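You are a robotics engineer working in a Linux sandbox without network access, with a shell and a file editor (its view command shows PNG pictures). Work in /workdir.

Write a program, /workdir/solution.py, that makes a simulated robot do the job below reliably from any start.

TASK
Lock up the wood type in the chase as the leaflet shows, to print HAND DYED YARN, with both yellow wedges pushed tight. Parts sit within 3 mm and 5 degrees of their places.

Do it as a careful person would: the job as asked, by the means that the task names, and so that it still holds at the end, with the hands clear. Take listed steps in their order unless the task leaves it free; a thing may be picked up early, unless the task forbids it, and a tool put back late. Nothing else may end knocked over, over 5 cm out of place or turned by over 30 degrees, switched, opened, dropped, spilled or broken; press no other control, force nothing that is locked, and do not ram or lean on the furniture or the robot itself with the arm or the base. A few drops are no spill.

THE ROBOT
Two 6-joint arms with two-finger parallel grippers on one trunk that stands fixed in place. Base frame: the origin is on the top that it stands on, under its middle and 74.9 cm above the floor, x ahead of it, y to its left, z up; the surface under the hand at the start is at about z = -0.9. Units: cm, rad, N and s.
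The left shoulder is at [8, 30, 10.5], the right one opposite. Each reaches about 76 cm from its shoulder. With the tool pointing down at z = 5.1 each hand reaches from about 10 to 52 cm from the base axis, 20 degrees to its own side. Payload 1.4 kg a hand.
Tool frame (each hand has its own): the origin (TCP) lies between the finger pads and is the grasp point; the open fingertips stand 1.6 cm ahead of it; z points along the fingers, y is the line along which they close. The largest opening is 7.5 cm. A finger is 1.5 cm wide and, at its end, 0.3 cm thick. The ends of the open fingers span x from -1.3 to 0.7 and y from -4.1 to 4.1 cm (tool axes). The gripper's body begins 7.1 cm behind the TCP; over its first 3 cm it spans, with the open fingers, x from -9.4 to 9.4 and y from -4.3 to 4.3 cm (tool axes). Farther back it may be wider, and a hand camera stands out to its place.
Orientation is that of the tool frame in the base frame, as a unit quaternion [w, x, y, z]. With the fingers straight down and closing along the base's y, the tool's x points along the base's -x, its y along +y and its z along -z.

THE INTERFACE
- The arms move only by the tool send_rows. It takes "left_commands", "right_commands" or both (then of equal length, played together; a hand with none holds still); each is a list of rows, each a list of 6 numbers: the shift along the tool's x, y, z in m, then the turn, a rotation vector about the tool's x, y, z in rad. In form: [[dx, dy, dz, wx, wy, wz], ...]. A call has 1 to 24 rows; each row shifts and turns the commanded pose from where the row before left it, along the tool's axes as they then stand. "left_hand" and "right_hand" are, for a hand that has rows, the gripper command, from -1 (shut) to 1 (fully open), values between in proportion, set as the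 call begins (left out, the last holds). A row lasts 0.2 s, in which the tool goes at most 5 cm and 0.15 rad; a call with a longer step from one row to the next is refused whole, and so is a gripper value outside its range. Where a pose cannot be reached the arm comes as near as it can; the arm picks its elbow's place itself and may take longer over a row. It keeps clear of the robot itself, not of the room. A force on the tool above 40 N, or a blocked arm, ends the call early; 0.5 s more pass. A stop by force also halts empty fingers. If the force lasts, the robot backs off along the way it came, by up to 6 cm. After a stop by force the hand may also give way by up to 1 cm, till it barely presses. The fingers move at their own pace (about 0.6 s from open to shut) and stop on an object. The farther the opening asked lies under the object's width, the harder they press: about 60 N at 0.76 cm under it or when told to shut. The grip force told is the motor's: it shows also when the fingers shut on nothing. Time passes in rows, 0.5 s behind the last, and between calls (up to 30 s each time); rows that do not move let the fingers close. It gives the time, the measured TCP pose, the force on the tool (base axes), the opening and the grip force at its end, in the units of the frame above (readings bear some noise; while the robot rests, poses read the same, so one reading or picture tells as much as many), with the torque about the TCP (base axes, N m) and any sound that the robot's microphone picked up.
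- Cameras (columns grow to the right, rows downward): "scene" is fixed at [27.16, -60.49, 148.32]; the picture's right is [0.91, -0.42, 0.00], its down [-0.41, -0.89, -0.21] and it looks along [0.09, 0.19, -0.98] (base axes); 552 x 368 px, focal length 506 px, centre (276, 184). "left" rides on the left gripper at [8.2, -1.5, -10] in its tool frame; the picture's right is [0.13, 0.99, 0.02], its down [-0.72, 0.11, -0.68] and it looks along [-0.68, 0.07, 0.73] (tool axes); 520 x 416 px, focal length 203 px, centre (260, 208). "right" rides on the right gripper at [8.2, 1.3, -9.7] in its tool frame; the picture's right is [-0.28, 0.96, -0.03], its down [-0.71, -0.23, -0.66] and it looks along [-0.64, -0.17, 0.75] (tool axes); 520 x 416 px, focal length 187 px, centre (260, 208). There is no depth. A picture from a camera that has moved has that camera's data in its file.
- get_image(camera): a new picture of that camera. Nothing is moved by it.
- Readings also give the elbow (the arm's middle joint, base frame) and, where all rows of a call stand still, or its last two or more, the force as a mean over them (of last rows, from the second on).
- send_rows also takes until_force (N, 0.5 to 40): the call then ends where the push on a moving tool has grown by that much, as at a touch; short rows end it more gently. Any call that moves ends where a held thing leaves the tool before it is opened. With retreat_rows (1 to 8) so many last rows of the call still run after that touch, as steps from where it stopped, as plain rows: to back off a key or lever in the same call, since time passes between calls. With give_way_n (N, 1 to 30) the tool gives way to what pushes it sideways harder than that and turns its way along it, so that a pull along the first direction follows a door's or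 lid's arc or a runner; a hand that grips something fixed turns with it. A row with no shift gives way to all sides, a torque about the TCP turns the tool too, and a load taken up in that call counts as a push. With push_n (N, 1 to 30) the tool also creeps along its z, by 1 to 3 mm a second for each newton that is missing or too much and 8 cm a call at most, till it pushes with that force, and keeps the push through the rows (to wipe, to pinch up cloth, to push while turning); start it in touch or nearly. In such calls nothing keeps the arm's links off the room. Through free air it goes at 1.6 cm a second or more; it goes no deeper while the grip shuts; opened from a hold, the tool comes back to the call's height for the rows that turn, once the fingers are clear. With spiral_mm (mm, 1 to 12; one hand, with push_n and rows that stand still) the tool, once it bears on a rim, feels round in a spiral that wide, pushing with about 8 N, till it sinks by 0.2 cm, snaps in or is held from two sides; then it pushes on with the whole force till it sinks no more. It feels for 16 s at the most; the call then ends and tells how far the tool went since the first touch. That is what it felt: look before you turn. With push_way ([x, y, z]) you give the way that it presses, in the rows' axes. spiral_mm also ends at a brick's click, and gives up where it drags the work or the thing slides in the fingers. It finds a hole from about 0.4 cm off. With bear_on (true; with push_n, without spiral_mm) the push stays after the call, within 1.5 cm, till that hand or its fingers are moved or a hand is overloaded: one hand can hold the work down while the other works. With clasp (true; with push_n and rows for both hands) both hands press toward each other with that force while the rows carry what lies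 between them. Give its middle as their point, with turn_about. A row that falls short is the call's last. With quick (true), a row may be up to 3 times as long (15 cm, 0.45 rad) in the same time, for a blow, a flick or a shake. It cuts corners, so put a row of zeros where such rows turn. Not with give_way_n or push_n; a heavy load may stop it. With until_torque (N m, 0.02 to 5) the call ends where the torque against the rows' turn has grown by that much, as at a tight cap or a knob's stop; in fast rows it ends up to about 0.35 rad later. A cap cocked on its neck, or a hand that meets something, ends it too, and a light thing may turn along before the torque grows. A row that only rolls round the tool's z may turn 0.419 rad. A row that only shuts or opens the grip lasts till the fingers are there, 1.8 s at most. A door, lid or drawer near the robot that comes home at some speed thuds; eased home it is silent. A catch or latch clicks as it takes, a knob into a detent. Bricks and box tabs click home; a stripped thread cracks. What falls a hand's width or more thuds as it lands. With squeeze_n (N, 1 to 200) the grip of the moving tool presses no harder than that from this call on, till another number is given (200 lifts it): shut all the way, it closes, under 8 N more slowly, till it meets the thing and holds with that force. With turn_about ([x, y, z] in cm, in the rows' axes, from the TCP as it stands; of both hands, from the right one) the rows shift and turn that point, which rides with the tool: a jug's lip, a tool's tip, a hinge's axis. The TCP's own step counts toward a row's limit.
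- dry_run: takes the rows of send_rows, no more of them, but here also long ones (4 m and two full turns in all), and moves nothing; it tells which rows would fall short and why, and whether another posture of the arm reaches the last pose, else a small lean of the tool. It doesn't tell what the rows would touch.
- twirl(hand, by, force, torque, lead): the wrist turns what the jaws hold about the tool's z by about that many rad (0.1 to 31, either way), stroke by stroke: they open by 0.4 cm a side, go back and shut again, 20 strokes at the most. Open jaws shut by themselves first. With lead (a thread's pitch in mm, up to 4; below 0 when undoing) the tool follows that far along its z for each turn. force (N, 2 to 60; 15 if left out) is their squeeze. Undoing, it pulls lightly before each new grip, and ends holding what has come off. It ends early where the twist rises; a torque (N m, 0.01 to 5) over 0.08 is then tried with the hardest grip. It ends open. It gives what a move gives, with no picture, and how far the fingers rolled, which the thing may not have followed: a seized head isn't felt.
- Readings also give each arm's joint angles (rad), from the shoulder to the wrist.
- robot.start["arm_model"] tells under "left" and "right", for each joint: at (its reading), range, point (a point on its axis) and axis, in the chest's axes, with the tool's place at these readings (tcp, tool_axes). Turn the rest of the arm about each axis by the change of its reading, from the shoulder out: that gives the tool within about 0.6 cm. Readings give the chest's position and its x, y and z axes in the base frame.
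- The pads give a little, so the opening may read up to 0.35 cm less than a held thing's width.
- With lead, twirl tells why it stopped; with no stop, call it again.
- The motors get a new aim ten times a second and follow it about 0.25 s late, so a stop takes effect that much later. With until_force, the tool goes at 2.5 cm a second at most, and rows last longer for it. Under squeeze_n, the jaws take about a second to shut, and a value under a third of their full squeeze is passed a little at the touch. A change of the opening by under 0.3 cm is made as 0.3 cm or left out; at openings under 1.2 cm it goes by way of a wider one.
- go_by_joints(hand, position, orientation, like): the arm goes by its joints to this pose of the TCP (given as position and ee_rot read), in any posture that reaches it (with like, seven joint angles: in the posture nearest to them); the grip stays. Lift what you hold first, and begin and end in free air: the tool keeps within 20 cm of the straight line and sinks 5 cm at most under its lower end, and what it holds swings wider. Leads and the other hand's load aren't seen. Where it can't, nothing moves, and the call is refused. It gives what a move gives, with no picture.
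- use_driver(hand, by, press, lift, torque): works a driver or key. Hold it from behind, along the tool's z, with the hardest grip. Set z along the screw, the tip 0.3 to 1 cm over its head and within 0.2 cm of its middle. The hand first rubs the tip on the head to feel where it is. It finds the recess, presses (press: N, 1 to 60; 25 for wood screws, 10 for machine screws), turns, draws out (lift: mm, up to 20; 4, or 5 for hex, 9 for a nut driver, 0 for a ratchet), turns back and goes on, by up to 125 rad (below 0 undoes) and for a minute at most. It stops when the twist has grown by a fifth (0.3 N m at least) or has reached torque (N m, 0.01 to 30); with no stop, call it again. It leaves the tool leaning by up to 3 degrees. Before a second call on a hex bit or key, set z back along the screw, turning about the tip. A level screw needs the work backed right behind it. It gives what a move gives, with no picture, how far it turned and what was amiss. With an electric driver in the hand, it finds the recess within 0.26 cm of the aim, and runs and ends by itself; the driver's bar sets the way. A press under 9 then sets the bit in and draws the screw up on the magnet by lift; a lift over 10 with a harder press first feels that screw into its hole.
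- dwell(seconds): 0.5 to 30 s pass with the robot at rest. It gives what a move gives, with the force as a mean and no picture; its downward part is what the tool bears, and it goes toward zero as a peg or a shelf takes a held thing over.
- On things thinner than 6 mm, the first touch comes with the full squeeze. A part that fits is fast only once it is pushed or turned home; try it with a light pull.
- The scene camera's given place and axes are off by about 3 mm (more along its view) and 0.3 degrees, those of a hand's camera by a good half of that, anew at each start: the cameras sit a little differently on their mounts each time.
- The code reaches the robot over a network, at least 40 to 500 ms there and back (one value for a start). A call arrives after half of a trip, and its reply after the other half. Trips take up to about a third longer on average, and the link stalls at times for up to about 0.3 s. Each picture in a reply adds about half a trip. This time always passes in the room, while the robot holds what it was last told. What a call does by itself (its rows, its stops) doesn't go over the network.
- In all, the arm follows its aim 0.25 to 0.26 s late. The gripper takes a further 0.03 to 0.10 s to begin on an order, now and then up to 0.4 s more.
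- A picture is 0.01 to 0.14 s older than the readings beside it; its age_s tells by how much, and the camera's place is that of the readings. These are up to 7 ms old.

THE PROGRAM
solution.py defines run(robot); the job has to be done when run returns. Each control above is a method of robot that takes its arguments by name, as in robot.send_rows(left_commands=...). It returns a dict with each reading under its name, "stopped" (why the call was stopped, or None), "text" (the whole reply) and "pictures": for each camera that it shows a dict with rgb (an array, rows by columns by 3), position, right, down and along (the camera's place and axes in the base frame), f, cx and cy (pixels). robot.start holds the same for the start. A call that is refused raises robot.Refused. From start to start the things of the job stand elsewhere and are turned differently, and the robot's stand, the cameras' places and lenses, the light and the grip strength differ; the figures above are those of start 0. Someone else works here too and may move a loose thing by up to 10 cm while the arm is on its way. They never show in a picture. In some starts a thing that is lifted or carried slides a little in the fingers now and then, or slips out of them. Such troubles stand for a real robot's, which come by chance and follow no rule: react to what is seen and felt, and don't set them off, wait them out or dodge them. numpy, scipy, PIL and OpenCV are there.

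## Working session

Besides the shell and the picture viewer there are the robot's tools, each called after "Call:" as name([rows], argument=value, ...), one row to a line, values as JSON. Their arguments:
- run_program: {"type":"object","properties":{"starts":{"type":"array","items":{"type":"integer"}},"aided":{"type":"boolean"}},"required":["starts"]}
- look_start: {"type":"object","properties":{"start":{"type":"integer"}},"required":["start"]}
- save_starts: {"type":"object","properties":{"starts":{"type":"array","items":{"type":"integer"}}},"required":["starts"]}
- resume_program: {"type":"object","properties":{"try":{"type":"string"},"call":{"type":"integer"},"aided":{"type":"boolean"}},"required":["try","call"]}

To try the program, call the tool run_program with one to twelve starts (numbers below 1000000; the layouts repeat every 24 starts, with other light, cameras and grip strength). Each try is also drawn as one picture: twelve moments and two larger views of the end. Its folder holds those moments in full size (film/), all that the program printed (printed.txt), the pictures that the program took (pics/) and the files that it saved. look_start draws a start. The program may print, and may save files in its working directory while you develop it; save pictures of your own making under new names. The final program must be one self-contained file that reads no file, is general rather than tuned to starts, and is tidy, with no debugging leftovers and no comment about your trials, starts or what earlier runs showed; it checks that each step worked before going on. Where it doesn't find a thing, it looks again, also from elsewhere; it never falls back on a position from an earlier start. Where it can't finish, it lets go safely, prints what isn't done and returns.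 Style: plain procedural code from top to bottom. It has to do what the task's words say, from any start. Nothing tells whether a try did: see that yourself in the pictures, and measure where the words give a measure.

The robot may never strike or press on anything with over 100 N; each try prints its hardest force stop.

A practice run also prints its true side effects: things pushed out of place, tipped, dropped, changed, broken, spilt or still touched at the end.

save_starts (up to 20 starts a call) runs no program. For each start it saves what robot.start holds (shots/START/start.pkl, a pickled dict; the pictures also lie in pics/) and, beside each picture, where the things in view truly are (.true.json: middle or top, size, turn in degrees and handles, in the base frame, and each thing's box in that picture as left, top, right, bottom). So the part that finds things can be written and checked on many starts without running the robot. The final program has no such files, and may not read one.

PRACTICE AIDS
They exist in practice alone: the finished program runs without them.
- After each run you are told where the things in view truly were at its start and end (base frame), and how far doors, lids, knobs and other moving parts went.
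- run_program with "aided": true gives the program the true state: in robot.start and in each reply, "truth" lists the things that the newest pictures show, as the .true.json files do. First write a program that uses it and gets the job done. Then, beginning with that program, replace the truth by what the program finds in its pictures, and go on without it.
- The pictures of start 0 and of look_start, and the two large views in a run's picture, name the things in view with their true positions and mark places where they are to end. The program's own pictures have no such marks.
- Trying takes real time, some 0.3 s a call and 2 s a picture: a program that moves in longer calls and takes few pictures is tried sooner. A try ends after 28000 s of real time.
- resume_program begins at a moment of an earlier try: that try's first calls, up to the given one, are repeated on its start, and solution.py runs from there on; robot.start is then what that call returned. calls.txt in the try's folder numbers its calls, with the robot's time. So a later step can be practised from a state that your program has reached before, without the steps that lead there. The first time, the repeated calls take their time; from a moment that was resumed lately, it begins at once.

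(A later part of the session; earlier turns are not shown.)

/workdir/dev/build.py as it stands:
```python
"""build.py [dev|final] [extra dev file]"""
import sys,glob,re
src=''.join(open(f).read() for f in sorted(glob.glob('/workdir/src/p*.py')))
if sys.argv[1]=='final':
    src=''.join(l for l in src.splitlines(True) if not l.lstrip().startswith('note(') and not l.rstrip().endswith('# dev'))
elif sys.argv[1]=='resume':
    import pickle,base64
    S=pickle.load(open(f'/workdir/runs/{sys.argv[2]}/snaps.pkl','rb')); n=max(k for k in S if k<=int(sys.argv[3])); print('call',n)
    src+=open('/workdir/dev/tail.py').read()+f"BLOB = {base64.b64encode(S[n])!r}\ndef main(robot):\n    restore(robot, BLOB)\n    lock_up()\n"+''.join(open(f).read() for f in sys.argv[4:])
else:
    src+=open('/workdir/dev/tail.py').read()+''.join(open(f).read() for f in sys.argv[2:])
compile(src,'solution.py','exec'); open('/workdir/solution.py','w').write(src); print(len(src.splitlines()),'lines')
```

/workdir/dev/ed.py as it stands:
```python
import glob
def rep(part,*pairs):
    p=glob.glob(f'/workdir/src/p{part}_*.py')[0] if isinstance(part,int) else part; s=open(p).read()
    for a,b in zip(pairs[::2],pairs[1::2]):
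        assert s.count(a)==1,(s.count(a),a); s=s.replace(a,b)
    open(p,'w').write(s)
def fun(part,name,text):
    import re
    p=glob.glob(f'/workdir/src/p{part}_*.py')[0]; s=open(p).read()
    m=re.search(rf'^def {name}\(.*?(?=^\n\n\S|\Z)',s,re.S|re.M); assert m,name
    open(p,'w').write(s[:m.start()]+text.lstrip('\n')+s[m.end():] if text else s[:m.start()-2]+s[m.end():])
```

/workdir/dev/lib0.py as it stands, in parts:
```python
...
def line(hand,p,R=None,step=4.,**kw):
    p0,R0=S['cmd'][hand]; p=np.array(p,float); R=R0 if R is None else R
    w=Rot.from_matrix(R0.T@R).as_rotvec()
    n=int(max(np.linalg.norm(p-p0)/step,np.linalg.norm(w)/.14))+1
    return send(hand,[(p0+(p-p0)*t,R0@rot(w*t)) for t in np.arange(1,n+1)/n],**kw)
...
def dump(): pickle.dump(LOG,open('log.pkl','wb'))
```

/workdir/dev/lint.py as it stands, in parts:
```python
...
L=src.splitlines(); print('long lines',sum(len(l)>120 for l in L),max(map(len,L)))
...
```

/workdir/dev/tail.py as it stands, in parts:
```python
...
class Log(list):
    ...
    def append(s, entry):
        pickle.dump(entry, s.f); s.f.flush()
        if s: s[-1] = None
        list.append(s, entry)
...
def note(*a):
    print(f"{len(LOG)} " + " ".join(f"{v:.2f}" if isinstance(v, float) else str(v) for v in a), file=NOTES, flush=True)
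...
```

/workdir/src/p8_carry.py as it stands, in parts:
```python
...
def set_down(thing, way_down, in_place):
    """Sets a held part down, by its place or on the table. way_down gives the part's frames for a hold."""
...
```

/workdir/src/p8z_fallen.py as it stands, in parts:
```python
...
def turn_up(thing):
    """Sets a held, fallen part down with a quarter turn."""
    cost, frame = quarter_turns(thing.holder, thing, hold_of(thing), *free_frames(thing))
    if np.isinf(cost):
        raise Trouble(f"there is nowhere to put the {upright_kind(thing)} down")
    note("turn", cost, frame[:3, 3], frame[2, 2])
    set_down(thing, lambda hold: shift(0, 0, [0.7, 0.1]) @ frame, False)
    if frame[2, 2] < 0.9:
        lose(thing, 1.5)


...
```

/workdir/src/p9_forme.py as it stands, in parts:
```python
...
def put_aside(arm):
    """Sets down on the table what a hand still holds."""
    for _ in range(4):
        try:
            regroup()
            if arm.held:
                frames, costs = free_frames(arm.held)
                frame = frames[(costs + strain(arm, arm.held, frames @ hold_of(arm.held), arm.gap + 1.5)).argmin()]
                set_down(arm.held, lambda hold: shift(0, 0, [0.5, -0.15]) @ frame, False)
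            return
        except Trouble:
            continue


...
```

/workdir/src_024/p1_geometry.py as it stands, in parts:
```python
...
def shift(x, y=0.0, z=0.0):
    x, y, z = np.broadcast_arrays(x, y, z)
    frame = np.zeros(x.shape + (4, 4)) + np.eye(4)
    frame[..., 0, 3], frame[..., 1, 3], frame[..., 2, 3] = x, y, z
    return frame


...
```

```bash
cd /workdir && grep -n "as trouble" -A3 src/p7_survey.py; grep -n "#" solution.py | grep -v -- "-----" | cut -c1-170; awk 'length>120 {print NR": "$0}' solution.py
```

```text
323:        except Trouble as trouble:
324-            note("look failed", trouble)
325-            recover(arm)
326-    return None
131:# The mirrored glyphs as seen from above: x, y pairs in 0.1 mm, first the outline, then the hole.
215:# The spare letters, O and S, may be of other sizes than the rest.
230:# On the chase's dark floor only the top of the dark taper shows.
234:# Mixtures of the logarithmic colours in which a part stands out from the chase's floor.
237:# Bounds on a part's logarithmic colour: red, red - green, green - blue, and red and red - blue against the table's.
244:LINES = ["DNAH", "DEYD", "NRAY"]  # the words, mirrored as type is
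393:GRAIN = 5  # pixels per cm of a picture that is flattened onto a level plane
394:BRIGHTNESS = np.float32([0.86, 0.37, -0.55])  # blue counts against it, which cancels white glare
395:CONTRAST = np.float32(2 * np.eye(3) - 2 / 3 + 1 / 9)  # weighs changes of hue above changes of light
846:STIFFNESS = np.array([8000, 8000, 8000, 3000, 1000, 1000])  # N cm / rad
1287:            # the shadow or the side of another thing can pass for a part
2115:SNUG, TIGHT = 4, 16  # the forces on the wedges
162:         rows += [[*(a + (b - a) * t), *normal, z_facing, z_away, dark, doubt] for t in (np.arange(count) + 0.7) / (count + 0.4)]
185:     return Record(outline=outline, top=top, period=period, edges=edges, solids=[solid], face=face, wires=wires, all_wires=wires)
192:     shape.edges = np.vstack([edge_points(line, 0.35, size * 2.15, shape.top, 0.2, 0.05, hole=i > 0) for i, line in enumerate(lines)])
195:     glyph = np.stack([np.c_[x, y, 0 * x + shape.top], np.c_[-across_y, across_x, 0 * x], *[np.outer(x * 0 + 1, [0, 0, 1])] * 2], 1)
217: SHAPES.update({f"{letter} of size {size}": letter_shape(letter, size) for letter in "OS" for size in (0.92, 1.07, 1.14)})
223: SHAPES["dark taper"] = block_shape([[-7.475, -1.553], [7.475, -1.553], [7.475, -0.94], [-7.475, 1.553]], STICK_TOP, dark=0.2)
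508:     points, ways, first, second = np.moveaxis(wires.astype(np.float32) @ np.swapaxes(to_camera[:, None, :3, :3], -1, -2), 2, 0)
514:     weights = ((facing[0] | facing[1]) - 0.4 * (facing[0] & facing[1])) * values[..., 2] * (points[..., 2] < values[..., 3] + 0.4)
523:     ends = apply(camera, 100 * np.c_[(uv - view.centre) / view.f, np.ones(len(uv))]).reshape(len(uv) // (columns // 2), -1, 3)
534:     return spot + lattice(spread(distance, 0.33), spread(distance, 0.33), spread(angle, 0.45 / length(shape.outline).max()))
624:         spot, score, share = best_match(flat, thing.shape, spots_around(thing.shape, 0, distance + extra, angle + 0.2 * extra), shown)
630:     if score < least_score(thing.kind) + 0.2 * extra * (share < 0.6) or share < min(0.6, (0.15 if thing.kind == "chase" else 0.35) + 0.4 * doubt):
632:     if thing.seated and thing.kind in GLOW and mean_colour(view, to_camera[0] @ at_spot(spot), thing.shape.face) @ GLOW[thing.kind] < -0.15:
635:                                     length((thing_frame(other) - frame @ at_spot(spot))[:2, 3]) < 1.2 for other in job.things):
762:         rows.append(ball_chain([back + radius, radius, z, radius], [0.7 - radius, radius, z, radius], 3 if z > 0.9 else 5))
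789:     rim = np.vstack([np.linspace(a, b, int(length(b - a) / 1.5) + 2)[1:] for a, b in zip(corners, np.roll(corners, 1, 0))])
840:                       np.interp(self_clearance(arm, q, gap), [-9, -2, -1.6, 0, 0.3, 1.5], [-18, -1, 0.1, 0.25, 0.55, 3]))
941:         return clearance(arm, path[::4], gap, load=arm.held).min() > need < clearance(arm, path, gap, load=arm.held).min()
1156:             cv2.fillConvexPoly(field, np.round((grown(outline, 0.35) - frame[:2, 3]) * GRAIN / job.x[SIZE]).astype(np.int32), 0)
1186:     return min(0.7 * abs(tint - np.clip(tint, low, high)).sum(), 0.02 if colour[2] > -0.1 else 0.08 if colour[1] > -0.1 else 0.25)
1228:         found, score, share = best_match(flat, shape, spot[None], edges_in_view(flat.view, shape, frame @ at_spot(spot))[1])
1250:             spots = lattice(spread(0.24 * radius, 0.33), spread(0.2 * radius, 0.28), turn + spread(0.9 / radius, 0.46 / radius))
1255:                       for finds in zip(*(evidence(flats, kind, spot) for _, kind, spot in guesses[:5 + len(kinds) // 4])))
1337:             if find.score > (0.45 if wanted else 0.55 if find.kind in NEEDED else 0.37 if find.kind in LETTERS else 0.45) and find.weight > 0.4:
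1369:         worth = worth * (arm.side * postures[:, 0] > -1.5) * (1 if arm.at_work else 0.6) / (1 + 0.08 * length(postures - arm.q))
1465:     values = np.reshape([sample(view.image, pixels(view, inverse(view.frame) @ frame, points)) for view in views], (-1, 5, 2, 4, 4))
1555:     deep = holds[:, 2, 3] + 1.5 * holds[:, 2, 2] + abs(np.sin(lean)) * grip_widths(thing, holds) / 2 < thing.shape.top * job.x[SIZE] - 0.2
1568:         costs[chosen] = np.interp(np.where(slack(above) > 0, room, -1), [-0.05, 0.1, 0.3, 0.55], [12, 6, 1.5, 0], np.inf)
1624:     spots = spots[[cv2.pointPolygonTest(corners, spot[:2], True) > length(thing.shape.outline).max() - 2 for spot in spots]]
1664:             total = costs[fair] + 0.7 * awkward[fair] + placing_strain(arm, step, thing, turned) + 0.3 * (not arm.at_work)
1774:     set_gap(arm, max(arm.gap, grip_widths(thing, hold_of(thing))) + (release_room(thing) if in_place else 0.6 if turned else 1.5))
1960:         agree, count = sum(np.array(wire_scores(view, field, wires, frames @ scaled(job.x[SIZE]))) for view, field in zip(views, fields))
1990:                 scores[i] += max(unit(eye - points.mean(0)) @ frames[i, :3, 2], 0) ** 2 * (-both / np.sqrt(light * ink + 1e-4) - 0.42)
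2056:         turned = shift(0, 0, half_width * np.sin(angle) + half_height * np.cos(angle)) @ spin(1, -angle) @ shift(0, 0, -half_height)
2058:             total = cost + costs + strain(arm, thing, shift(0, 0, 0.5) @ frames @ turned @ hold, grip_widths(thing, hold) + 0.5)
2065:     yaw, tilt, along = lattice(np.arange(4) * np.pi / 2, spread(0.9, 0.15), spread(1, 1) * 0.25 * thing.shape.outline.max()).T
2072:         costs = strain(arm, thing, tools, grip_widths(thing, holds) + 1.5) + 2 * tried_before(tools) + 3 * abs(holds[:, 0, 1])
2074:             plans.append((costs[i] + quarter_turns(arm, thing, holds[i], frames, detours)[0], arm, holds[i], costs.min() - 3))
2092:     side, yaw, lean, tilt, along = lattice(sides, [-np.pi / 2, np.pi / 2], [0, 0.15, 0.3], spread(0.6, 0.15), spread(3, 1.5)).T
2093:     edges, fingers = spin(2, side) @ shift(half), spin(1, lean) @ spin(0, tilt) @ spin(2, yaw) @ DOWN @ shift(0, 0, -1.6)
2097:     awkward = np.interp(room, [0.3, 1.1], [3, 0], np.inf) + 3 * tilt ** 2 + 0.2 * along ** 2 + job.chance.random(len(room))
2139:     lead, tip_lead = (np.where(heights < top, fronts, -9).max(1) for top in (thing.shape.top * job.x[SIZE], height[:, None] + 0.65))
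2141:     awkward = (3 * np.maximum(lead - tip_lead, 0) + 5 * (height - 0.55) ** 2 + 2 * lean ** 2 + 3 * tilt ** 2 + 1.2 * abs(np.sin(2 * yaw))
2148:             total = costs[fair] + 0.5 * strain(arm, thing, shift(*(far * way)) @ tools[fair], 0) + 2 * (distance - far) ** 0.5
2355:             if not loose_parts(step) and step.kind in LETTERS and thing.kind in LETTERS and lacking(thing.kind) < 0 and not thing.seated:
2390:     return thing.kind == step.kind and thing.seated and abs(off[2]) < 0.4 and length(off[:2]) < (7.5 if step.kind == "wedge" else 2.6)
```

```bash
cd /workdir && cat > dev/wrap.py <<'EOF'
import ast,glob,io,tokenize,re
PRI={'for':0,',':1,'if':2,'else':2,'or':3,'and':4,'<':5,'>':5,'+':6,'-':6,'*':7,'@':7,'/':7}
def cands(line):
    toks=[]
    try:
        for t in tokenize.generate_tokens(io.StringIO(line+'\n').readline): toks.append(t)
    except Exception: pass
    st=[]; out=[]
    for t in toks:
        s,c=t.string,t.start[1]
        if s in '([{' and s: st.append(c+1)
        elif s in ')]}' and s and st: st.pop()
        elif s in PRI and st and line[t.end[1]:t.end[1]+1]==' ':
            cut=c+1 if s==',' else c
            a,b=line[:cut].rstrip(),' '*st[-1]+line[cut:].lstrip()
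            if len(a)<=120 and len(b)<=120: out.append((len(st)*10+PRI[s]+abs(len(a.strip())-1.5*len(b.strip()))/60,a,b))
    return out
for f in sorted(glob.glob('/workdir/src/p*.py')):
    src=open(f).read(); L=src.split('\n'); ref=ast.dump(ast.parse(src))
    for i in range(len(L)-1,-1,-1):
        l=L[i]
        if len(l)<=120 or l.lstrip().startswith('note('): continue
        C=[(c+8,a,b) for c,a,b in cands(l)]
        m=re.match(r'(\s*(?:if|elif) )(.*):$',l) or re.match(r'(\s*return |\s*[\w\[\], .]+ [+-]?= )(.*)$',l)
        if m: C+=cands(m[1]+'('+m[2]+')'+(':' if l.endswith(':') else ''))
        for _,a,b in sorted(C):
            if re.match(r'\s*if \(',a) and len(b)-len(b.lstrip())==len(a)-len(a.lstrip())+4: b='    '+b
            try: ok=ast.dump(ast.parse('\n'.join(L[:i]+[a,b]+L[i+1:])))==ref
            except SyntaxError: ok=False
            if ok: L[i:i+1]=[a,b]; print('   ...'+a[-30:],'|',b.strip()[:30]); break
        else: print('LEFT',l)
    open(f,'w').write('\n'.join(L))
EOF
python - <<'EOF'
exec(open('dev/ed.py').read())
rep(7,'''        except Trouble as trouble:
            note("look failed", trouble)''','''        except Trouble:
            note("look failed")''')
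rep(9,'set_down(arm.held, lambda hold:','set_down(arm.held, lambda _:')
rep('src/p8z_fallen.py','set_down(thing, lambda hold:','set_down(thing, lambda _:')
rep(8,'set_down(thing, lambda hold: shift(','set_down(thing, lambda _: shift(')
EOF
python dev/wrap.py; python dev/build.py final && python dev/lint.py | head -4 | cut -c1-200
```

```text
   ...475, -0.94], [-7.475, 1.553]], | STICK_TOP, dark=0.2)
   ...}": letter_shape(letter, size) | for letter in "OS" for size in
   ..._[-across_y, across_x, 0 * x], | *[np.outer(x * 0 + 1, [0, 0, 1
   ...pe.top, 0.2, 0.05, hole=i > 0) | for i, line in enumerate(lines
   ...p, period=period, edges=edges, | solids=[solid], face=face, wir
   ...z_facing, z_away, dark, doubt] | for t in (np.arange(count) + 0
   ...0.33), spread(distance, 0.33), | spread(angle, 0.45 / length(sh
   ...ape(len(uv) // (columns // 2), | -1, 3)
   ...0.4 * (facing[0] & facing[1])) | * values[..., 2] * (points[...
   ...eaxis(wires.astype(np.float32) | @ np.swapaxes(to_camera[:, Non
   ...    length((thing_frame(other) | - frame @ at_spot(spot))[:2, 3
   ....seated and thing.kind in GLOW | and mean_colour(view, to_camer
   ... + 0.2 * extra * (share < 0.6) | or share < min(0.6, (0.15 if t
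   ... best_match(flat, thing.shape, | spots_around(thing.shape, 0, d
   ...p, load=arm.held).min() > need | < clearance(arm, path, gap, lo
   ..., [-9, -2, -1.6, 0, 0.3, 1.5], | [-18, -1, 0.1, 0.25, 0.55, 3])
   ...(length(b - a) / 1.5) + 2)[1:] | for a, b in zip(corners, np.ro
   ... + radius, radius, z, radius], | [0.7 - radius, radius, z, radi
   ..., points)) for view in views], | (-1, 5, 2, 4, 4))
   ... * (1 if arm.at_work else 0.6) | / (1 + 0.08 * length(postures 
   ... find.kind in NEEDED else 0.37 | if find.kind in LETTERS else 0
   ...(*(evidence(flats, kind, spot) | for _, kind, spot in guesses[:
   ...), spread(0.2 * radius, 0.28), | turn + spread(0.9 / radius, 0.
   ...match(flat, shape, spot[None], | edges_in_view(flat.view, shape
   ....clip(tint, low, high)).sum(), | 0.02 if colour[2] > -0.1 else 
   ...outline, 0.35) - frame[:2, 3]) | * GRAIN / job.x[SIZE]).astype(
   ...widths(thing, hold_of(thing))) | + (release_room(thing) if in_p
   ...rain(arm, step, thing, turned) | + 0.3 * (not arm.at_work))
   ...thing.shape.outline).max() - 2 | for spot in spots]]
   ...e(slack(above) > 0, room, -1), | [-0.05, 0.1, 0.3, 0.55], [12, 
   ... grip_widths(thing, holds) / 2 | < thing.shape.top * job.x[SIZE
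   ...3, 0], np.inf) + 3 * tilt ** 2 | + 0.2 * along ** 2 + job.chanc
   ... (spin(2, side) @ shift(half), | spin(1, lean) @ spin(0, tilt) 
   ...ides, [-np.pi / 2, np.pi / 2], | [0, 0.15, 0.3], spread(0.6, 0.
   ...holds[i], frames, detours)[0], | arm, holds[i], costs.min() - 3
   ...ip_widths(thing, holds) + 1.5) | + 2 * tried_before(tools) + 3 
   ... np.pi / 2, spread(0.9, 0.15), | spread(1, 1) * 0.25 * thing.sh
   ...         total = (cost + costs | + strain(arm, thing, shift(0, 
   ...+ half_height * np.cos(angle)) | @ spin(1, -angle) @ shift(0, 0
   ...)) @ frames[i, :3, 2], 0) ** 2 | * (-both / np.sqrt(light * ink
   ...frames @ scaled(job.x[SIZE]))) | for view, field in zip(views, 
   ...g.seated and abs(off[2]) < 0.4 | and length(off[:2]) < (7.5 if 
   ...TERS and thing.kind in LETTERS | and lacking(thing.kind) < 0 an
   ...(far * way)) @ tools[fair], 0) | + 2 * (distance - far) ** 0.5)
   ... 0) + 5 * (height - 0.55) ** 2 | + 2 * lean ** 2 + 3 * tilt ** 
   ...ghts < top, fronts, -9).max(1) | for top in (thing.shape.top * 
2557 lines
unused top {'run'}
unused attrs set()
long lines 0 120
['    best.lead, best.outline = best.score - max(rivals, default=0), footprint(best.kind, best.spot)', 'def footprint(kind, spot, margin=0):', '    taken = [footprint(thing.kind, job.x[thing.slot[:3]]
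```

Call:
run_program(starts=[61,62,63,64,65,66,67,68,69,70])

```text
start 61: the program ran to its end; ended at 2296 s after 841 calls; force stops 0; side effects: none; picture: runs/037_start61/film.png
truly, at the start (base frame, cm): iron chase middle [46.3, -36.8, 0.4], turned 99.0 degrees; letter d block middle [24.4, -23.6, 0.7], turned 13.0 degrees; letter n block middle [17.0, -33.4, 0.7], turned -33.0 degrees; letter a block middle [46.0, -61.0, 0.7], turned -4.0 degrees; letter h block middle [37.7, 3.6, 0.7], turned -129.0 degrees; furniture strip middle [37.9, -52.2, 0.4], turned 9.0 degrees; letter d block middle [56.0, -0.4, 0.7], turned -47.0 degrees; letter e block middle [18.8, -13.1, 0.7], turned -107.0 degrees; letter y block middle [49.2, -15.5, 0.7], turned 159.0 degrees; letter d block middle [6.6, -16.4, 0.7], turned -143.0 degrees; furniture strip middle [44.6, -54.9, 0.4], turned 30.0 degrees; letter n block middle [40.6, -20.3, 0.7], turned -39.0 degrees; letter r block middle [61.7, -62.2, 0.7], turned -148.0 degrees; letter a block middle [42.5, -71.4, 0.7], turned -76.0 degrees; letter y block middle [24.4, -9.0, 0.7], turned -40.0 degrees; dark taper stick middle [17.5, -52.6, 0.4], turned -131.0 degrees
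truly, at the end (base frame, cm): iron chase middle [46.3, -36.8, 0.4], turned 99.0 degrees; letter d block middle [39.8, -45.3, 1.3], turned 99.0 degrees; letter n block middle [51.4, -43.5, 1.3], turned 99.0 degrees; letter a block middle [38.6, -38.2, 1.3], turned 99.0 degrees; letter h block middle [38.0, -34.5, 1.3], turned -81.0 degrees; furniture strip middle [41.8, -39.5, 1.0], turned 99.0 degrees; letter d block middle [45.6, -44.4, 1.3], turned 99.0 degrees; letter e block middle [45.0, -41.0, 1.3], turned 99.0 degrees; letter y block middle [44.4, -37.4, 1.3], turned 99.0 degrees; letter d block middle [43.8, -33.6, 1.3], turned 99.0 degrees; furniture strip middle [47.6, -38.5, 1.0], turned 99.0 degrees; letter n block middle [39.2, -41.8, 1.3], turned -81.0 degrees; letter r block middle [50.8, -40.2, 1.3], turned 99.0 degrees; letter a block middle [50.3, -36.8, 1.3], turned 99.0 degrees; letter y block middle [49.6, -32.9, 1.3], turned 99.0 degrees; dark taper stick middle [43.2, -30.2, 1.0], turned -171.0 degrees
Not done: part 15 (dark taper) is not in its place.

start 62: the program ran to its end; ended at 2274 s after 989 calls; force stops 0; side effects: none; picture: runs/037_start62/film.png
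truly, at the start (base frame, cm): iron chase middle [44.5, 9.4, 0.7], turned 13.0 degrees; letter d block middle [49.7, 26.6, 1.0], turned -161.0 degrees; letter n block middle [29.6, 2.4, 1.0], turned -13.0 degrees; letter a block middle [75.3, 25.2, 1.0], turned 53.0 degrees; letter h block middle [27.3, 9.4, 1.0], turned 140.0 degrees; furniture strip middle [58.1, 7.7, 0.8], turned 99.0 degrees; letter d block middle [38.6, -12.6, 1.0], turned -166.0 degrees; letter e block middle [38.6, 24.1, 1.0], turned 88.0 degrees; letter y block middle [18.7, 16.4, 1.0], turned 115.0 degrees; letter d block middle [20.4, -12.7, 1.0], turned -54.0 degrees; furniture strip middle [74.0, 14.3, 0.8], turned -5.0 degrees; letter n block middle [51.7, -6.6, 1.0], turned 22.0 degrees; letter r block middle [6.4, 9.7, 1.0], turned -15.0 degrees; letter a block middle [13.7, 1.3, 1.0], turned -73.0 degrees; letter y block middle [45.3, -12.6, 1.0], turned -104.0 degrees; dark taper stick middle [61.4, 24.7, 0.8], turned -129.0 degrees
truly, at the end (base frame, cm): iron chase middle [44.5, 9.4, 0.7], turned 13.0 degrees; letter d block middle [37.4, 9.6, 1.6], turned 13.0 degrees; letter n block middle [39.4, 15.6, 1.6], turned 13.0 degrees; letter a block middle [44.7, 5.7, 1.6], turned 13.0 degrees; letter h block middle [46.1, 17.1, 1.6], turned -167.0 degrees; furniture strip middle [41.7, 13.4, 1.3], turned -167.0 degrees; letter d block middle [47.2, 11.8, 1.6], turned 13.0 degrees; letter e block middle [40.5, 10.3, 1.6], turned 13.0 degrees; letter y block middle [43.8, 11.1, 1.6], turned 13.0 degrees; letter d block middle [36.2, 14.9, 1.6], turned 13.0 degrees; furniture strip middle [42.9, 8.1, 1.3], turned 13.0 degrees; letter n block middle [38.5, 4.3, 1.6], turned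 13.0 degrees; letter r block middle [41.5, 5.0, 1.6], turned 13.0 degrees; letter a block middle [42.7, 16.4, 1.6], turned 13.0 degrees; letter y block middle [48.2, 6.5, 1.6], turned 13.0 degrees; dark taper stick middle [50.4, 12.6, 1.3], turned 103.0 degrees

start 63: the program ran to its end; ended at 1691 s after 748 calls; force stops 0; side effects: none; picture: runs/037_start63/film.png
truly, at the start (base frame, cm): iron chase middle [32.9, -21.9, 0.6], turned -85.0 degrees; letter d block middle [44.8, 12.0, 0.9], turned -11.0 degrees; letter n block middle [43.2, 2.3, 0.9], turned 26.0 degrees; letter a block middle [20.8, 5.0, 0.9], turned 167.0 degrees; letter h block middle [30.4, -41.4, 0.9], turned 91.0 degrees; furniture strip middle [18.9, -58.9, 0.7], turned -172.0 degrees; letter d block middle [11.7, 4.3, 0.9], turned 170.0 degrees; letter e block middle [45.3, -42.3, 0.9], turned -127.0 degrees; letter y block middle [15.7, -19.8, 0.9], turned -162.0 degrees; letter d block middle [29.5, -2.2, 0.9], turned -114.0 degrees; furniture strip middle [37.6, -56.1, 0.7], turned 167.0 degrees; letter n block middle [47.5, -19.2, 0.9], turned -38.0 degrees; letter r block middle [20.1, -7.2, 0.9], turned -13.0 degrees; letter a block middle [14.4, -31.1, 0.9], turned -177.0 degrees; letter y block middle [42.1, -7.2, 0.9], turned 162.0 degrees; dark taper stick middle [29.3, -49.1, 0.7], turned 20.0 degrees
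truly, at the end (base frame, cm): iron chase middle [32.8, -21.6, 0.6], turned -86.0 degrees; letter d block middle [34.1, -15.0, 1.4], turned -86.0 degrees; letter n block middle [39.5, -17.8, 1.4], turned 94.0 degrees; letter a block middle [39.7, -21.0, 1.4], turned -86.0 degrees; letter h block middle [39.9, -24.3, 1.4], turned 94.0 degrees; furniture strip middle [37.0, -19.6, 1.2], turned -86.0 degrees; letter d block middle [34.7, -24.6, 1.4], turned -86.0 degrees; letter e block middle [34.3, -18.0, 1.4], turned -86.0 degrees; letter y block middle [29.5, -24.7, 1.4], turned -86.0 degrees; letter d block middle [39.3, -14.7, 1.4], turned -86.0 degrees; furniture strip middle [31.8, -20.0, 1.2], turned -86.0 degrees; letter n block middle [28.9, -15.3, 1.4], turned -86.0 degrees; letter r block middle [29.1, -18.2, 1.4], turned -86.0 degrees; letter a block middle [29.3, -21.3, 1.4], turned -86.0 degrees; letter y block middle [34.5, -21.2, 1.4], turned -86.0 degrees; dark taper stick middle [34.9, -27.7, 1.2], turned 4.0 degrees
Not done: part 18 (wedge) is not tight.

start 64: the program ran to its end; ended at 1714 s after 720 calls; force stops 0; side effects: none; picture: runs/037_start64/film.png
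truly, at the start (base frame, cm): iron chase middle [31.0, -0.9, 0.3], turned -104.0 degrees; letter d block middle [24.1, -17.6, 0.6], turned 124.0 degrees; letter n block middle [48.9, 16.3, 0.6], turned 151.0 degrees; letter a block middle [52.6, 21.2, 0.6], turned 46.0 degrees; letter h block middle [48.6, 5.1, 0.6], turned 131.0 degrees; furniture strip middle [21.1, -34.9, 0.4], turned -169.0 degrees; letter d block middle [18.6, 19.0, 0.6], turned 72.0 degrees; letter e block middle [37.9, -27.6, 0.6], turned 149.0 degrees; letter y block middle [40.5, -19.4, 0.6], turned 91.0 degrees; letter d block middle [16.7, 28.6, 0.6], turned -89.0 degrees; furniture strip middle [51.4, -39.3, 0.4], turned 34.0 degrees; letter n block middle [32.2, -19.5, 0.6], turned 94.0 degrees; letter r block middle [33.0, 16.3, 0.6], turned 95.0 degrees; letter a block middle [25.8, 20.9, 0.6], turned -116.0 degrees; letter y block middle [33.3, 36.2, 0.6], turned -175.0 degrees; dark taper stick middle [14.9, 6.7, 0.4], turned 70.0 degrees
truly, at the end (base frame, cm): iron chase middle [31.0, -0.9, 0.3], turned -104.0 degrees; letter d block middle [40.0, 4.3, 1.2], turned -104.0 degrees; letter n block middle [29.0, 7.0, 1.2], turned -104.0 degrees; letter a block middle [27.4, 0.6, 1.2], turned -104.0 degrees; letter h block middle [37.5, -6.0, 1.2], turned 76.0 degrees; furniture strip middle [30.5, 1.2, 0.9], turned -104.0 degrees; letter d block middle [34.5, 5.6, 1.2], turned -104.0 degrees; letter e block middle [33.7, 2.4, 1.2], turned -104.0 degrees; letter y block middle [32.9, -1.0, 1.2], turned -104.0 degrees; letter d block middle [32.0, -4.6, 1.2], turned -104.0 degrees; furniture strip middle [36.0, -0.2, 0.9], turned 76.0 degrees; letter n block middle [39.2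, 0.9, 1.2], turned 76.0 degrees; letter r block middle [28.2, 3.9, 1.2], turned -104.0 degrees; letter a block middle [38.4, -2.5, 1.2], turned -104.0 degrees; letter y block middle [26.5, -3.1, 1.2], turned -104.0 degrees; dark taper stick middle [31.2, -7.9, 0.9], turned -14.0 degrees

start 65: the program ran to its end; ended at 2295 s after 853 calls; force stops 0; side effects: none; picture: runs/037_start65/film.png
truly, at the start (base frame, cm): iron chase middle [48.1, -26.0, 0.0], turned -49.0 degrees; letter d block middle [56.8, -37.2, 0.3], turned -75.0 degrees; letter n block middle [68.1, -61.5, 0.3], turned -95.0 degrees; letter a block middle [34.2, -39.2, 0.3], turned -18.0 degrees; letter h block middle [66.9, -28.5, 0.3], turned -47.0 degrees; furniture strip middle [72.6, -38.9, 0.1], turned 115.0 degrees; letter d block middle [20.4, -29.3, 0.3], turned 36.0 degrees; letter e block middle [12.4, -16.1, 0.3], turned -112.0 degrees; letter y block middle [45.8, 11.9, 0.3], turned -15.0 degrees; letter d block middle [19.0, -11.0, 0.3], turned 145.0 degrees; furniture strip middle [42.7, -49.3, 0.1], turned -46.0 degrees; letter n block middle [27.6, -15.9, 0.3], turned 125.0 degrees; letter r block middle [33.4, -12.5, 0.3], turned 161.0 degrees; letter a block middle [25.4, -7.9, 0.3], turned 131.0 degrees; letter y block middle [44.2, -5.5, 0.3], turned -163.0 degrees; dark taper stick middle [46.2, -68.5, 0.1], turned 54.0 degrees
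truly, at the end (base frame, cm): iron chase middle [48.1, -26.0, 0.0], turned -49.0 degrees; letter d block middle [45.1, -19.9, 0.8], turned -49.0 degrees; letter n block middle [41.1, -23.3, 0.8], turned -49.0 degrees; letter a block middle [45.1, -27.9, 0.8], turned -49.0 degrees; letter h block middle [55.4, -23.8, 0.8], turned -49.0 degrees; furniture strip middle [46.3, -25.3, 0.6], turned -49.0 degrees; letter d block middle [51.5, -27.2, 0.8], turned -49.0 degrees; letter e block middle [47.1, -22.2, 0.8], turned -49.0 degrees; letter y block middle [47.4, -30.5, 0.8], turned -49.0 degrees; letter d block middle [49.0, -16.4, 0.8], turned -49.0 degrees; furniture strip middle [50.2, -21.8, 0.6], turned -49.0 degrees; letter n block middle [51.1, -18.8, 0.8], turned -49.0 degrees; letter r block middle [43.0, -25.5, 0.8], turned -49.0 degrees; letter a block middle [53.3, -21.3, 0.8], turned -49.0 degrees; letter y block middle [49.2, -24.6, 0.8], turned -49.0 degrees; dark taper stick middle [53.5, -29.6, 0.6], turned 41.0 degrees

start 66: the program ran to its end; ended at 2038 s after 845 calls; force stops 0; side effects: none; picture: runs/037_start66/film.png
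truly, at the start (base frame, cm): iron chase middle [29.2, -28.4, 0.2], turned -88.0 degrees; letter d block middle [43.3, -20.3, 0.4], turned 106.0 degrees; letter n block middle [20.0, 7.2, 0.4], turned -41.0 degrees; letter a block middle [7.0, -7.8, 0.4], turned -171.0 degrees; letter h block middle [33.9, -68.9, 0.4], turned 138.0 degrees; furniture strip middle [60.7, -58.5, 0.2], turned 85.0 degrees; letter d block middle [14.5, -29.5, 0.4], turned -144.0 degrees; letter e block middle [44.2, -51.6, 0.4], turned 91.0 degrees; letter y block middle [47.3, -63.0, 0.4], turned 29.0 degrees; letter d block middle [46.3, -0.1, 0.4], turned -90.0 degrees; furniture strip middle [26.4, -50.4, 0.2], turned 23.0 degrees; letter n block middle [13.8, -12.3, 0.4], turned 76.0 degrees; letter r block middle [19.3, -7.9, 0.4], turned -60.0 degrees; letter a block middle [41.7, -14.4, 0.4], turned -98.0 degrees; letter y block middle [26.7, -10.7, 0.4], turned 46.0 degrees; dark taper stick middle [4.5, -55.6, 0.2], turned 178.0 degrees
truly, at the end (base frame, cm): iron chase middle [29.2, -28.4, 0.2], turned -88.0 degrees; letter d block middle [35.9, -21.5, 1.0], turned -88.0 degrees; letter n block middle [25.4, -21.9, 1.0], turned -88.0 degrees; letter a block middle [25.7, -28.0, 1.0], turned -88.0 degrees; letter h block middle [36.3, -31.3, 1.0], turned -88.0 degrees; furniture strip middle [28.2, -26.7, 0.7], turned 92.0 degrees; letter d block middle [31.1, -31.5, 1.0], turned -88.0 degrees; letter e block middle [30.8, -24.8, 1.0], turned -88.0 degrees; letter y block middle [25.8, -31.5, 1.0], turned -88.0 degrees; letter d block middle [30.7, -21.7, 1.0], turned -88.0 degrees; furniture strip middle [33.5, -26.5, 0.7], turned -88.0 degrees; letter n block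 middle [36.0, -24.7, 1.0], turned -88.0 degrees; letter r block middle [25.5, -24.8, 1.0], turned -88.0 degrees; letter a block middle [36.2, -27.9, 1.0], turned -88.0 degrees; letter y block middle [30.9, -28.0, 1.0], turned -88.0 degrees; dark taper stick middle [31.2, -34.6, 0.7], turned 2.0 degrees

start 67: the program ran to its end; ended at 1889 s after 774 calls; force stops 0; side effects: none; picture: runs/037_start67/film.png
truly, at the start (base frame, cm): iron chase middle [30.4, -8.8, 0.3], turned -83.0 degrees; letter d block middle [46.0, 1.1, 0.6], turned -17.0 degrees; letter n block middle [13.4, 12.1, 0.6], turned 58.0 degrees; letter a block middle [10.9, 4.3, 0.6], turned -137.0 degrees; letter h block middle [39.9, -28.3, 0.6], turned 170.0 degrees; furniture strip middle [29.9, -37.1, 0.4], turned -177.0 degrees; letter d block middle [47.2, -28.0, 0.6], turned 47.0 degrees; letter e block middle [14.9, 28.0, 0.6], turned -122.0 degrees; letter y block middle [22.5, 21.2, 0.6], turned -32.0 degrees; letter d block middle [21.8, 11.0, 0.6], turned 19.0 degrees; furniture strip middle [16.5, -32.7, 0.4], turned -83.0 degrees; letter n block middle [33.6, 28.9, 0.6], turned 134.0 degrees; letter r block middle [39.9, -43.1, 0.6], turned 112.0 degrees; letter a block middle [30.2, 8.9, 0.6], turned -16.0 degrees; letter y block middle [44.3, 9.4, 0.6], turned -108.0 degrees; dark taper stick middle [13.0, -16.6, 0.4], turned -69.0 degrees
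truly, at the end (base frame, cm): iron chase middle [30.4, -8.8, 0.3], turned -83.0 degrees; letter d block middle [31.4, -1.5, 1.2], turned -83.0 degrees; letter n block middle [37.4, -4.2, 1.2], turned 97.0 degrees; letter a block middle [26.5, -8.6, 1.2], turned -83.0 degrees; letter h block middle [38.2, -11.3, 1.2], turned 97.0 degrees; furniture strip middle [34.8, -6.4, 0.9], turned -83.0 degrees; letter d block middle [32.6, -11.9, 1.2], turned -83.0 degrees; letter e block middle [31.8, -4.8, 1.2], turned -83.0 degrees; letter y block middle [27.0, -12.4, 1.2], turned -83.0 degrees; letter d block middle [37.0, -0.8, 1.2], turned -83.0 degrees; furniture strip middle [29.2, -7.0, 0.9], turned 97.0 degrees; letter n block middle [25.8, -2.1, 1.2], turned 97.0 degrees; letter r block middle [26.2, -5.2, 1.2], turned -83.0 degrees; letter a block middle [37.8, -7.7, 1.2], turned -83.0 degrees; letter y block middle [32.2, -8.2, 1.2], turned -83.0 degrees; dark taper stick middle [33.0, -15.2, 0.9], turned 7.0 degrees
Not done: part 15 (dark taper) is not in its place.

start 68: the program ran to its end; ended at 1876 s after 813 calls; force stops 0; side effects: none; picture: runs/037_start68/film.png
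truly, at the start (base frame, cm): iron chase middle [40.6, -26.3, 0.5], turned -50.0 degrees; letter d block middle [41.9, -4.0, 0.8], turned -101.0 degrees; letter n block middle [51.7, -14.2, 0.8], turned 74.0 degrees; letter a block middle [27.8, -38.5, 0.8], turned 54.0 degrees; letter h block middle [58.3, -21.6, 0.8], turned -56.0 degrees; furniture strip middle [79.2, -39.2, 0.5], turned -41.0 degrees; letter d block middle [35.0, -10.1, 0.8], turned -21.0 degrees; letter e block middle [21.7, -2.2, 0.8], turned -144.0 degrees; letter y block middle [62.2, -28.6, 0.8], turned 89.0 degrees; letter d block middle [26.2, -45.1, 0.8], turned 160.0 degrees; furniture strip middle [50.5, -42.9, 0.5], turned 36.0 degrees; letter n block middle [72.5, -48.2, 0.8], turned -132.0 degrees; letter r block middle [13.4, -8.2, 0.8], turned 112.0 degrees; letter a block middle [39.0, 11.0, 0.8], turned -123.0 degrees; letter y block middle [44.0, -60.6, 0.8], turned -5.0 degrees; dark taper stick middle [54.1, -48.2, 0.5], turned -158.0 degrees
truly, at the end (base frame, cm): iron chase middle [40.6, -26.3, 0.5], turned -50.0 degrees; letter d block middle [44.3, -27.8, 1.4], turned -50.0 degrees; letter n block middle [44.1, -18.6, 1.4], turned -50.0 degrees; letter a block middle [46.4, -21.4, 1.4], turned -50.0 degrees; letter h block middle [48.7, -24.1, 1.4], turned 130.0 degrees; furniture strip middle [38.7, -25.5, 1.1], turned -50.0 degrees; letter d block middle [41.9, -15.9, 1.4], turned -50.0 degrees; letter e block middle [39.6, -22.2, 1.4], turned -50.0 degrees; letter y block middle [39.7, -31.3, 1.4], turned -50.0 degrees; letter d block middle [37.5, -19.6, 1.4], turned -50.0 degrees; furniture strip middle [43.1, -21.8, 1.1], turned -50.0 degrees; letter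 n block middle [33.0, -23.2, 1.4], turned -50.0 degrees; letter r block middle [35.1, -25.7, 1.4], turned -50.0 degrees; letter a block middle [37.3, -28.3, 1.4], turned -50.0 degrees; letter y block middle [41.9, -24.9, 1.4], turned -50.0 degrees; dark taper stick middle [46.5, -30.4, 1.1], turned 40.0 degrees

start 69: the program ran to its end; ended at 1618 s after 667 calls; force stops 0; side effects: none; picture: runs/037_start69/film.png
truly, at the start (base frame, cm): iron chase middle [22.7, -16.5, 0.0], turned 14.0 degrees; letter d block middle [46.7, -4.2, 0.3], turned 90.0 degrees; letter n block middle [16.7, 23.1, 0.3], turned 33.0 degrees; letter a block middle [11.0, -0.2, 0.3], turned -144.0 degrees; letter h block middle [18.9, 7.2, 0.3], turned 102.0 degrees; furniture strip middle [44.9, -18.2, 0.0], turned 46.0 degrees; letter d block middle [44.9, 5.6, 0.3], turned 118.0 degrees; letter e block middle [23.8, 1.3, 0.3], turned 169.0 degrees; letter y block middle [60.7, -44.6, 0.3], turned -77.0 degrees; letter d block middle [46.4, -30.1, 0.3], turned -87.0 degrees; furniture strip middle [32.4, -52.1, 0.0], turned -107.0 degrees; letter n block middle [27.5, 21.9, 0.3], turned 177.0 degrees; letter r block middle [12.8, 10.3, 0.3], turned 168.0 degrees; letter a block middle [55.7, -30.3, 0.3], turned 37.0 degrees; letter y block middle [34.2, -31.7, 0.3], turned 134.0 degrees; dark taper stick middle [43.7, -45.2, 0.0], turned 109.0 degrees
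truly, at the end (base frame, cm): iron chase middle [22.7, -16.4, 0.0], turned 14.0 degrees; letter d block middle [25.6, -13.8, 0.9], turned 14.0 degrees; letter n block middle [16.4, -22.0, 0.9], turned 14.0 degrees; letter a block middle [20.7, -9.0, 0.9], turned 14.0 degrees; letter h block middle [24.3, -8.1, 0.9], turned -166.0 degrees; furniture strip middle [19.7, -12.2, 0.6], turned 14.0 degrees; letter d block middle [15.1, -16.3, 0.9], turned 14.0 degrees; letter e block middle [18.4, -15.5, 0.9], turned 14.0 degrees; letter y block middle [26.8, -19.5, 0.9], turned 14.0 degrees; letter d block middle [13.7, -10.7, 0.9], turned 14.0 degrees; furniture strip middle [21.1, -17.9, 0.6], turned 14.0 degrees; letter n block middle [17.2, -9.8, 0.9], turned -166.0 degrees; letter r block middle [19.6, -21.2, 0.9], turned 14.0 degrees; letter a block middle [23.0, -20.4, 0.9], turned 14.0 degrees; letter y block middle [21.9, -14.7, 0.9], turned 14.0 degrees; dark taper stick middle [29.0, -12.9, 0.6], turned 104.0 degrees

start 70: the program ran to its end; ended at 1965 s after 832 calls; force stops 0; side effects: none; picture: runs/037_start70/film.png
truly, at the start (base frame, cm): iron chase middle [22.4, -17.4, 0.3], turned -85.0 degrees; letter d block middle [-2.6, 9.1, 0.6], turned -126.0 degrees; letter n block middle [20.4, 7.7, 0.6], turned -130.0 degrees; letter a block middle [36.3, 16.5, 0.6], turned -146.0 degrees; letter h block middle [31.9, 28.5, 0.6], turned -96.0 degrees; furniture strip middle [23.0, -32.9, 0.3], turned 13.0 degrees; letter d block middle [5.6, 16.0, 0.6], turned 84.0 degrees; letter e block middle [36.8, -32.1, 0.6], turned 16.0 degrees; letter y block middle [36.4, -3.7, 0.6], turned 92.0 degrees; letter d block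 middle [32.7, 2.4, 0.6], turned 121.0 degrees; furniture strip middle [16.6, -47.8, 0.3], turned 103.0 degrees; letter n block middle [40.7, -14.9, 0.6], turned -101.0 degrees; letter r block middle [41.0, -41.2, 0.6], turned 5.0 degrees; letter a block middle [19.7, 23.5, 0.6], turned 52.0 degrees; letter y block middle [12.8, 16.0, 0.6], turned 177.0 degrees; dark taper stick middle [49.1, -31.8, 0.3], turned 18.0 degrees
truly, at the end (base frame, cm): iron chase middle [22.4, -17.4, 0.3], turned -85.0 degrees; letter d block middle [23.6, -10.7, 1.1], turned -85.0 degrees; letter n block middle [18.4, -11.1, 1.1], turned 95.0 degrees; letter a block middle [18.9, -17.1, 1.1], turned -85.0 degrees; letter h block middle [29.6, -20.0, 1.1], turned 95.0 degrees; furniture strip middle [26.6, -15.3, 0.8], turned -85.0 degrees; letter d block middle [24.4, -20.4, 1.1], turned -85.0 degrees; letter e block middle [23.8, -13.7, 1.1], turned -85.0 degrees; letter y block middle [19.2, -20.6, 1.1], turned -85.0 degrees; letter d block middle [28.8, -10.3, 1.1], turned -85.0 degrees; furniture strip middle [21.4, -15.7, 0.8], turned -85.0 degrees; letter n block middle [29.0, -13.4, 1.1], turned 95.0 degrees; letter r block middle [18.6, -14.0, 1.1], turned -85.0 degrees; letter a block middle [29.3, -16.7, 1.1], turned -85.0 degrees; letter y block middle [24.1, -17.0, 1.1], turned -85.0 degrees; dark taper stick middle [24.7, -23.5, 0.8], turned 5.0 degrees
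```

```bash
cd /workdir && cat dev/w1.py dev/end.py; ls runs/037_start61 runs/037_start61/film; ls runs/037_start61/pics | head -8;  ls runs/037_start61/pics | tail -4; tail -3 runs/037_start61/calls.txt | cut -c1-300; cat $(ls runs/037_start61/pics/*.json | tail -1) | tr -d ' \n' | cut -c1-600
```

```text
# w1.py RUN... : last views flattened on the wedges' top plane in the chase's frame, with the target outlines
exec(open('dev/h.py').read()); ims=[]; R=24
for run in sys.argv[1:]:
    st,L=load(run); V=framed_views(st,L,len(L)-int(os.environ.get('B',40)),len(L)); job.chase=[t for t in job.things if t.kind=='chase'][0]; S=leaflet_steps()
    for j in (-2,-1):
        fr=in_chase([*S[j].spot[:2],0])@scaled(job.x[SIZE]); P=lattice(spread(6,1/R)[::-1],spread(6,1/R),[2.08])[:,[1,0,2]]; n=int(len(P)**.5)
        v=max(V[(1 if j==-2 else -1):],key=lambda v:sharpness(v,fr)*sample(v.image,pixels(v,inverse(v.frame)@fr,lattice([-2,0,2],[-2,0,2],[2])))[:,3].mean()**2)
        im=sample(v.rgb,pixels(v,inverse(v.frame)@fr,P)).reshape(n,n,3); im=(255*(im/255.)**.6).astype(np.uint8); eye=(inverse(fr)@v.frame)[:3,3]
        for s in S+[Record(kind='chase',spot=np.zeros(3))]:
            sh=SHAPES[s.kind]; Q=apply(inverse(fr)@in_chase(s.spot)@scaled(job.x[SIZE]),np.c_[sh.outline,np.full(4,sh.top)] if s.kind!='chase' else np.c_[rectangle(*INSIDE),np.full(4,WALL_TOP-FLOOR)]); Q=eye+(Q-eye)*(eye[2]-2.08)/(eye[2]-Q[:,2:])
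            for c in Q[:,:2]*[R,-R]+n//2: cv2.drawMarker(im,tuple(np.round(c).astype(int)),(0,255,0) if s.kind=='wedge' else (0,200,255),0,4)
        cv2.putText(im,f'{run[9:]} {v.call} {eye.round()}',(3,12),0,.4,(0,255,255)); ims.append(im)
ims+=[ims[0]*0]*(-len(ims)%4); cv2.imwrite('v/cu.png',np.vstack([np.hstack(ims[i:i+4]) for i in range(0,len(ims),4)])[...,::-1])
# end.py GLOB : worst true end offsets in the chase's frame (aided logs)
exec(open('dev/h.py').read())
for d in sorted(glob.glob('runs/'+sys.argv[1])):
    if not os.path.exists(d+'/log.pkl'): continue
    st,L=load(d[5:])
    for l in L[::-1]:
        tr=l.get('r',{}).get('truth',[])
        if len(tr)>=14: break
    c=[t for t in tr if 'chase' in t['name']][0]; s=sum(c['size'][:2])/42.38; C=at_spot([*c['centre'][:2],np.radians(c['yaw'])]); S=leaflet_steps(); D=[]
    for t in tr[1:]:
        k=kind_of(t); sp=spot_of(inverse(C)@at_spot([*t['centre'][:2],np.radians(t['yaw']+YAW0.get(k,0))]))/[s,s,1]
        if k in 'SO': continue
        b=min((x for x in S if x.kind==k),key=lambda x:length((x.spot-sp)[:2])); e=sp-b.spot; e[2]=np.degrees(wrap(e[2],SHAPES[k].period)); D.append((length(e[:2]),k,e))
    print(d[5:],len(D),max(D,key=lambda e:e[0]))
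runs/037_start61:
calls.txt
film
film.png
pics
printed.txt
solution.py

runs/037_start61/film:
00_0s.png
01_56s.png
02_132s.png
03_193s.png
04_348s.png
05_543s.png
06_806s.png
07_1052s.png
08_1302s.png
09_1526s.png
10_1881s.png
11_2296s.png
000_left.json
000_left.png
000_right.json
000_right.png
000_scene.json
000_scene.png
004_scene.json
004_scene.png
898_right.json
898_right.png
901_right.json
901_right.png
839 2287.7 s get_image
840 2293.3 s send_rows
841 2295.6 s send_rows
{"position":[58.17,-31.0,21.4],"right":[0.7394,-0.3181,0.5934],"down":[-0.6732,-0.3613,0.6452],"along":[0.0091,-0.8765,-0.4813],"f":175.9,"cx":260.0,"cy":208.0,"age_s":0.023}
```

```bash
cd /workdir && ls && ls runs 2>/dev/null | tail -5; ls dev; wc -l src/*.py solution.py
```

```text
cache
dev
mont.py
pics
runs
shots
solution.py
src
src_021
src_024
start0
up.py
v
037_start66
037_start67
037_start68
037_start69
037_start70
all.sh
at.py
b1.py
b1.sh
b2.py
b3.py
b4.py
b5.py
b6.py
b7.py
ba.py
build.py
c1.py
c2.py
c3.py
c4.py
c5.py
c6.py
cm.py
cu.py
d1.py
e1.py
e2.py
e3.py
e4.py
ed.py
end.py
err.py
f1.py
f2.py
f3.py
f4.py
f5.py
f6.py
far.py
fit0.py
fits.pkl
g1.py
grips.py
h.py
hold.py
k0.py
k1.py
leaf.py
lib0.py
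lint.py
m_drag.py
m_drop.py
m_dry.py
m_inject.py
m_one.py
m_roll.py
m_survey.py
mv.py
r1.py
roll.py
s1.py
s1.sh
s2.py
s3.py
sg.py
short.py
show.py
slide.py
t1.py
t2.py
t3.py
t4.py
t5.py
t6.py
tail.py
tr.py
u.py
w1.py
w2.py
wrap.py
x1.py
x2.py
y1.py
y2.py
y3.py
y4.py
y5.py
y6.py
y7.py
y8.py
y9.py
z1.py
z2.py
z3.py
z4.py
z5.py
z6.py
z7.py
   119 src/p1_geometry.py
   134 src/p2_parts.py
   141 src/p3_state.py
   163 src/p4_sight.py
   202 src/p5_track.py
   317 src/p6_motion.py
   474 src/p7_survey.py
   383 src/p8_carry.py
   239 src/p8z_fallen.py
   418 src/p9_forme.py
  2557 solution.py
  5147 total
```

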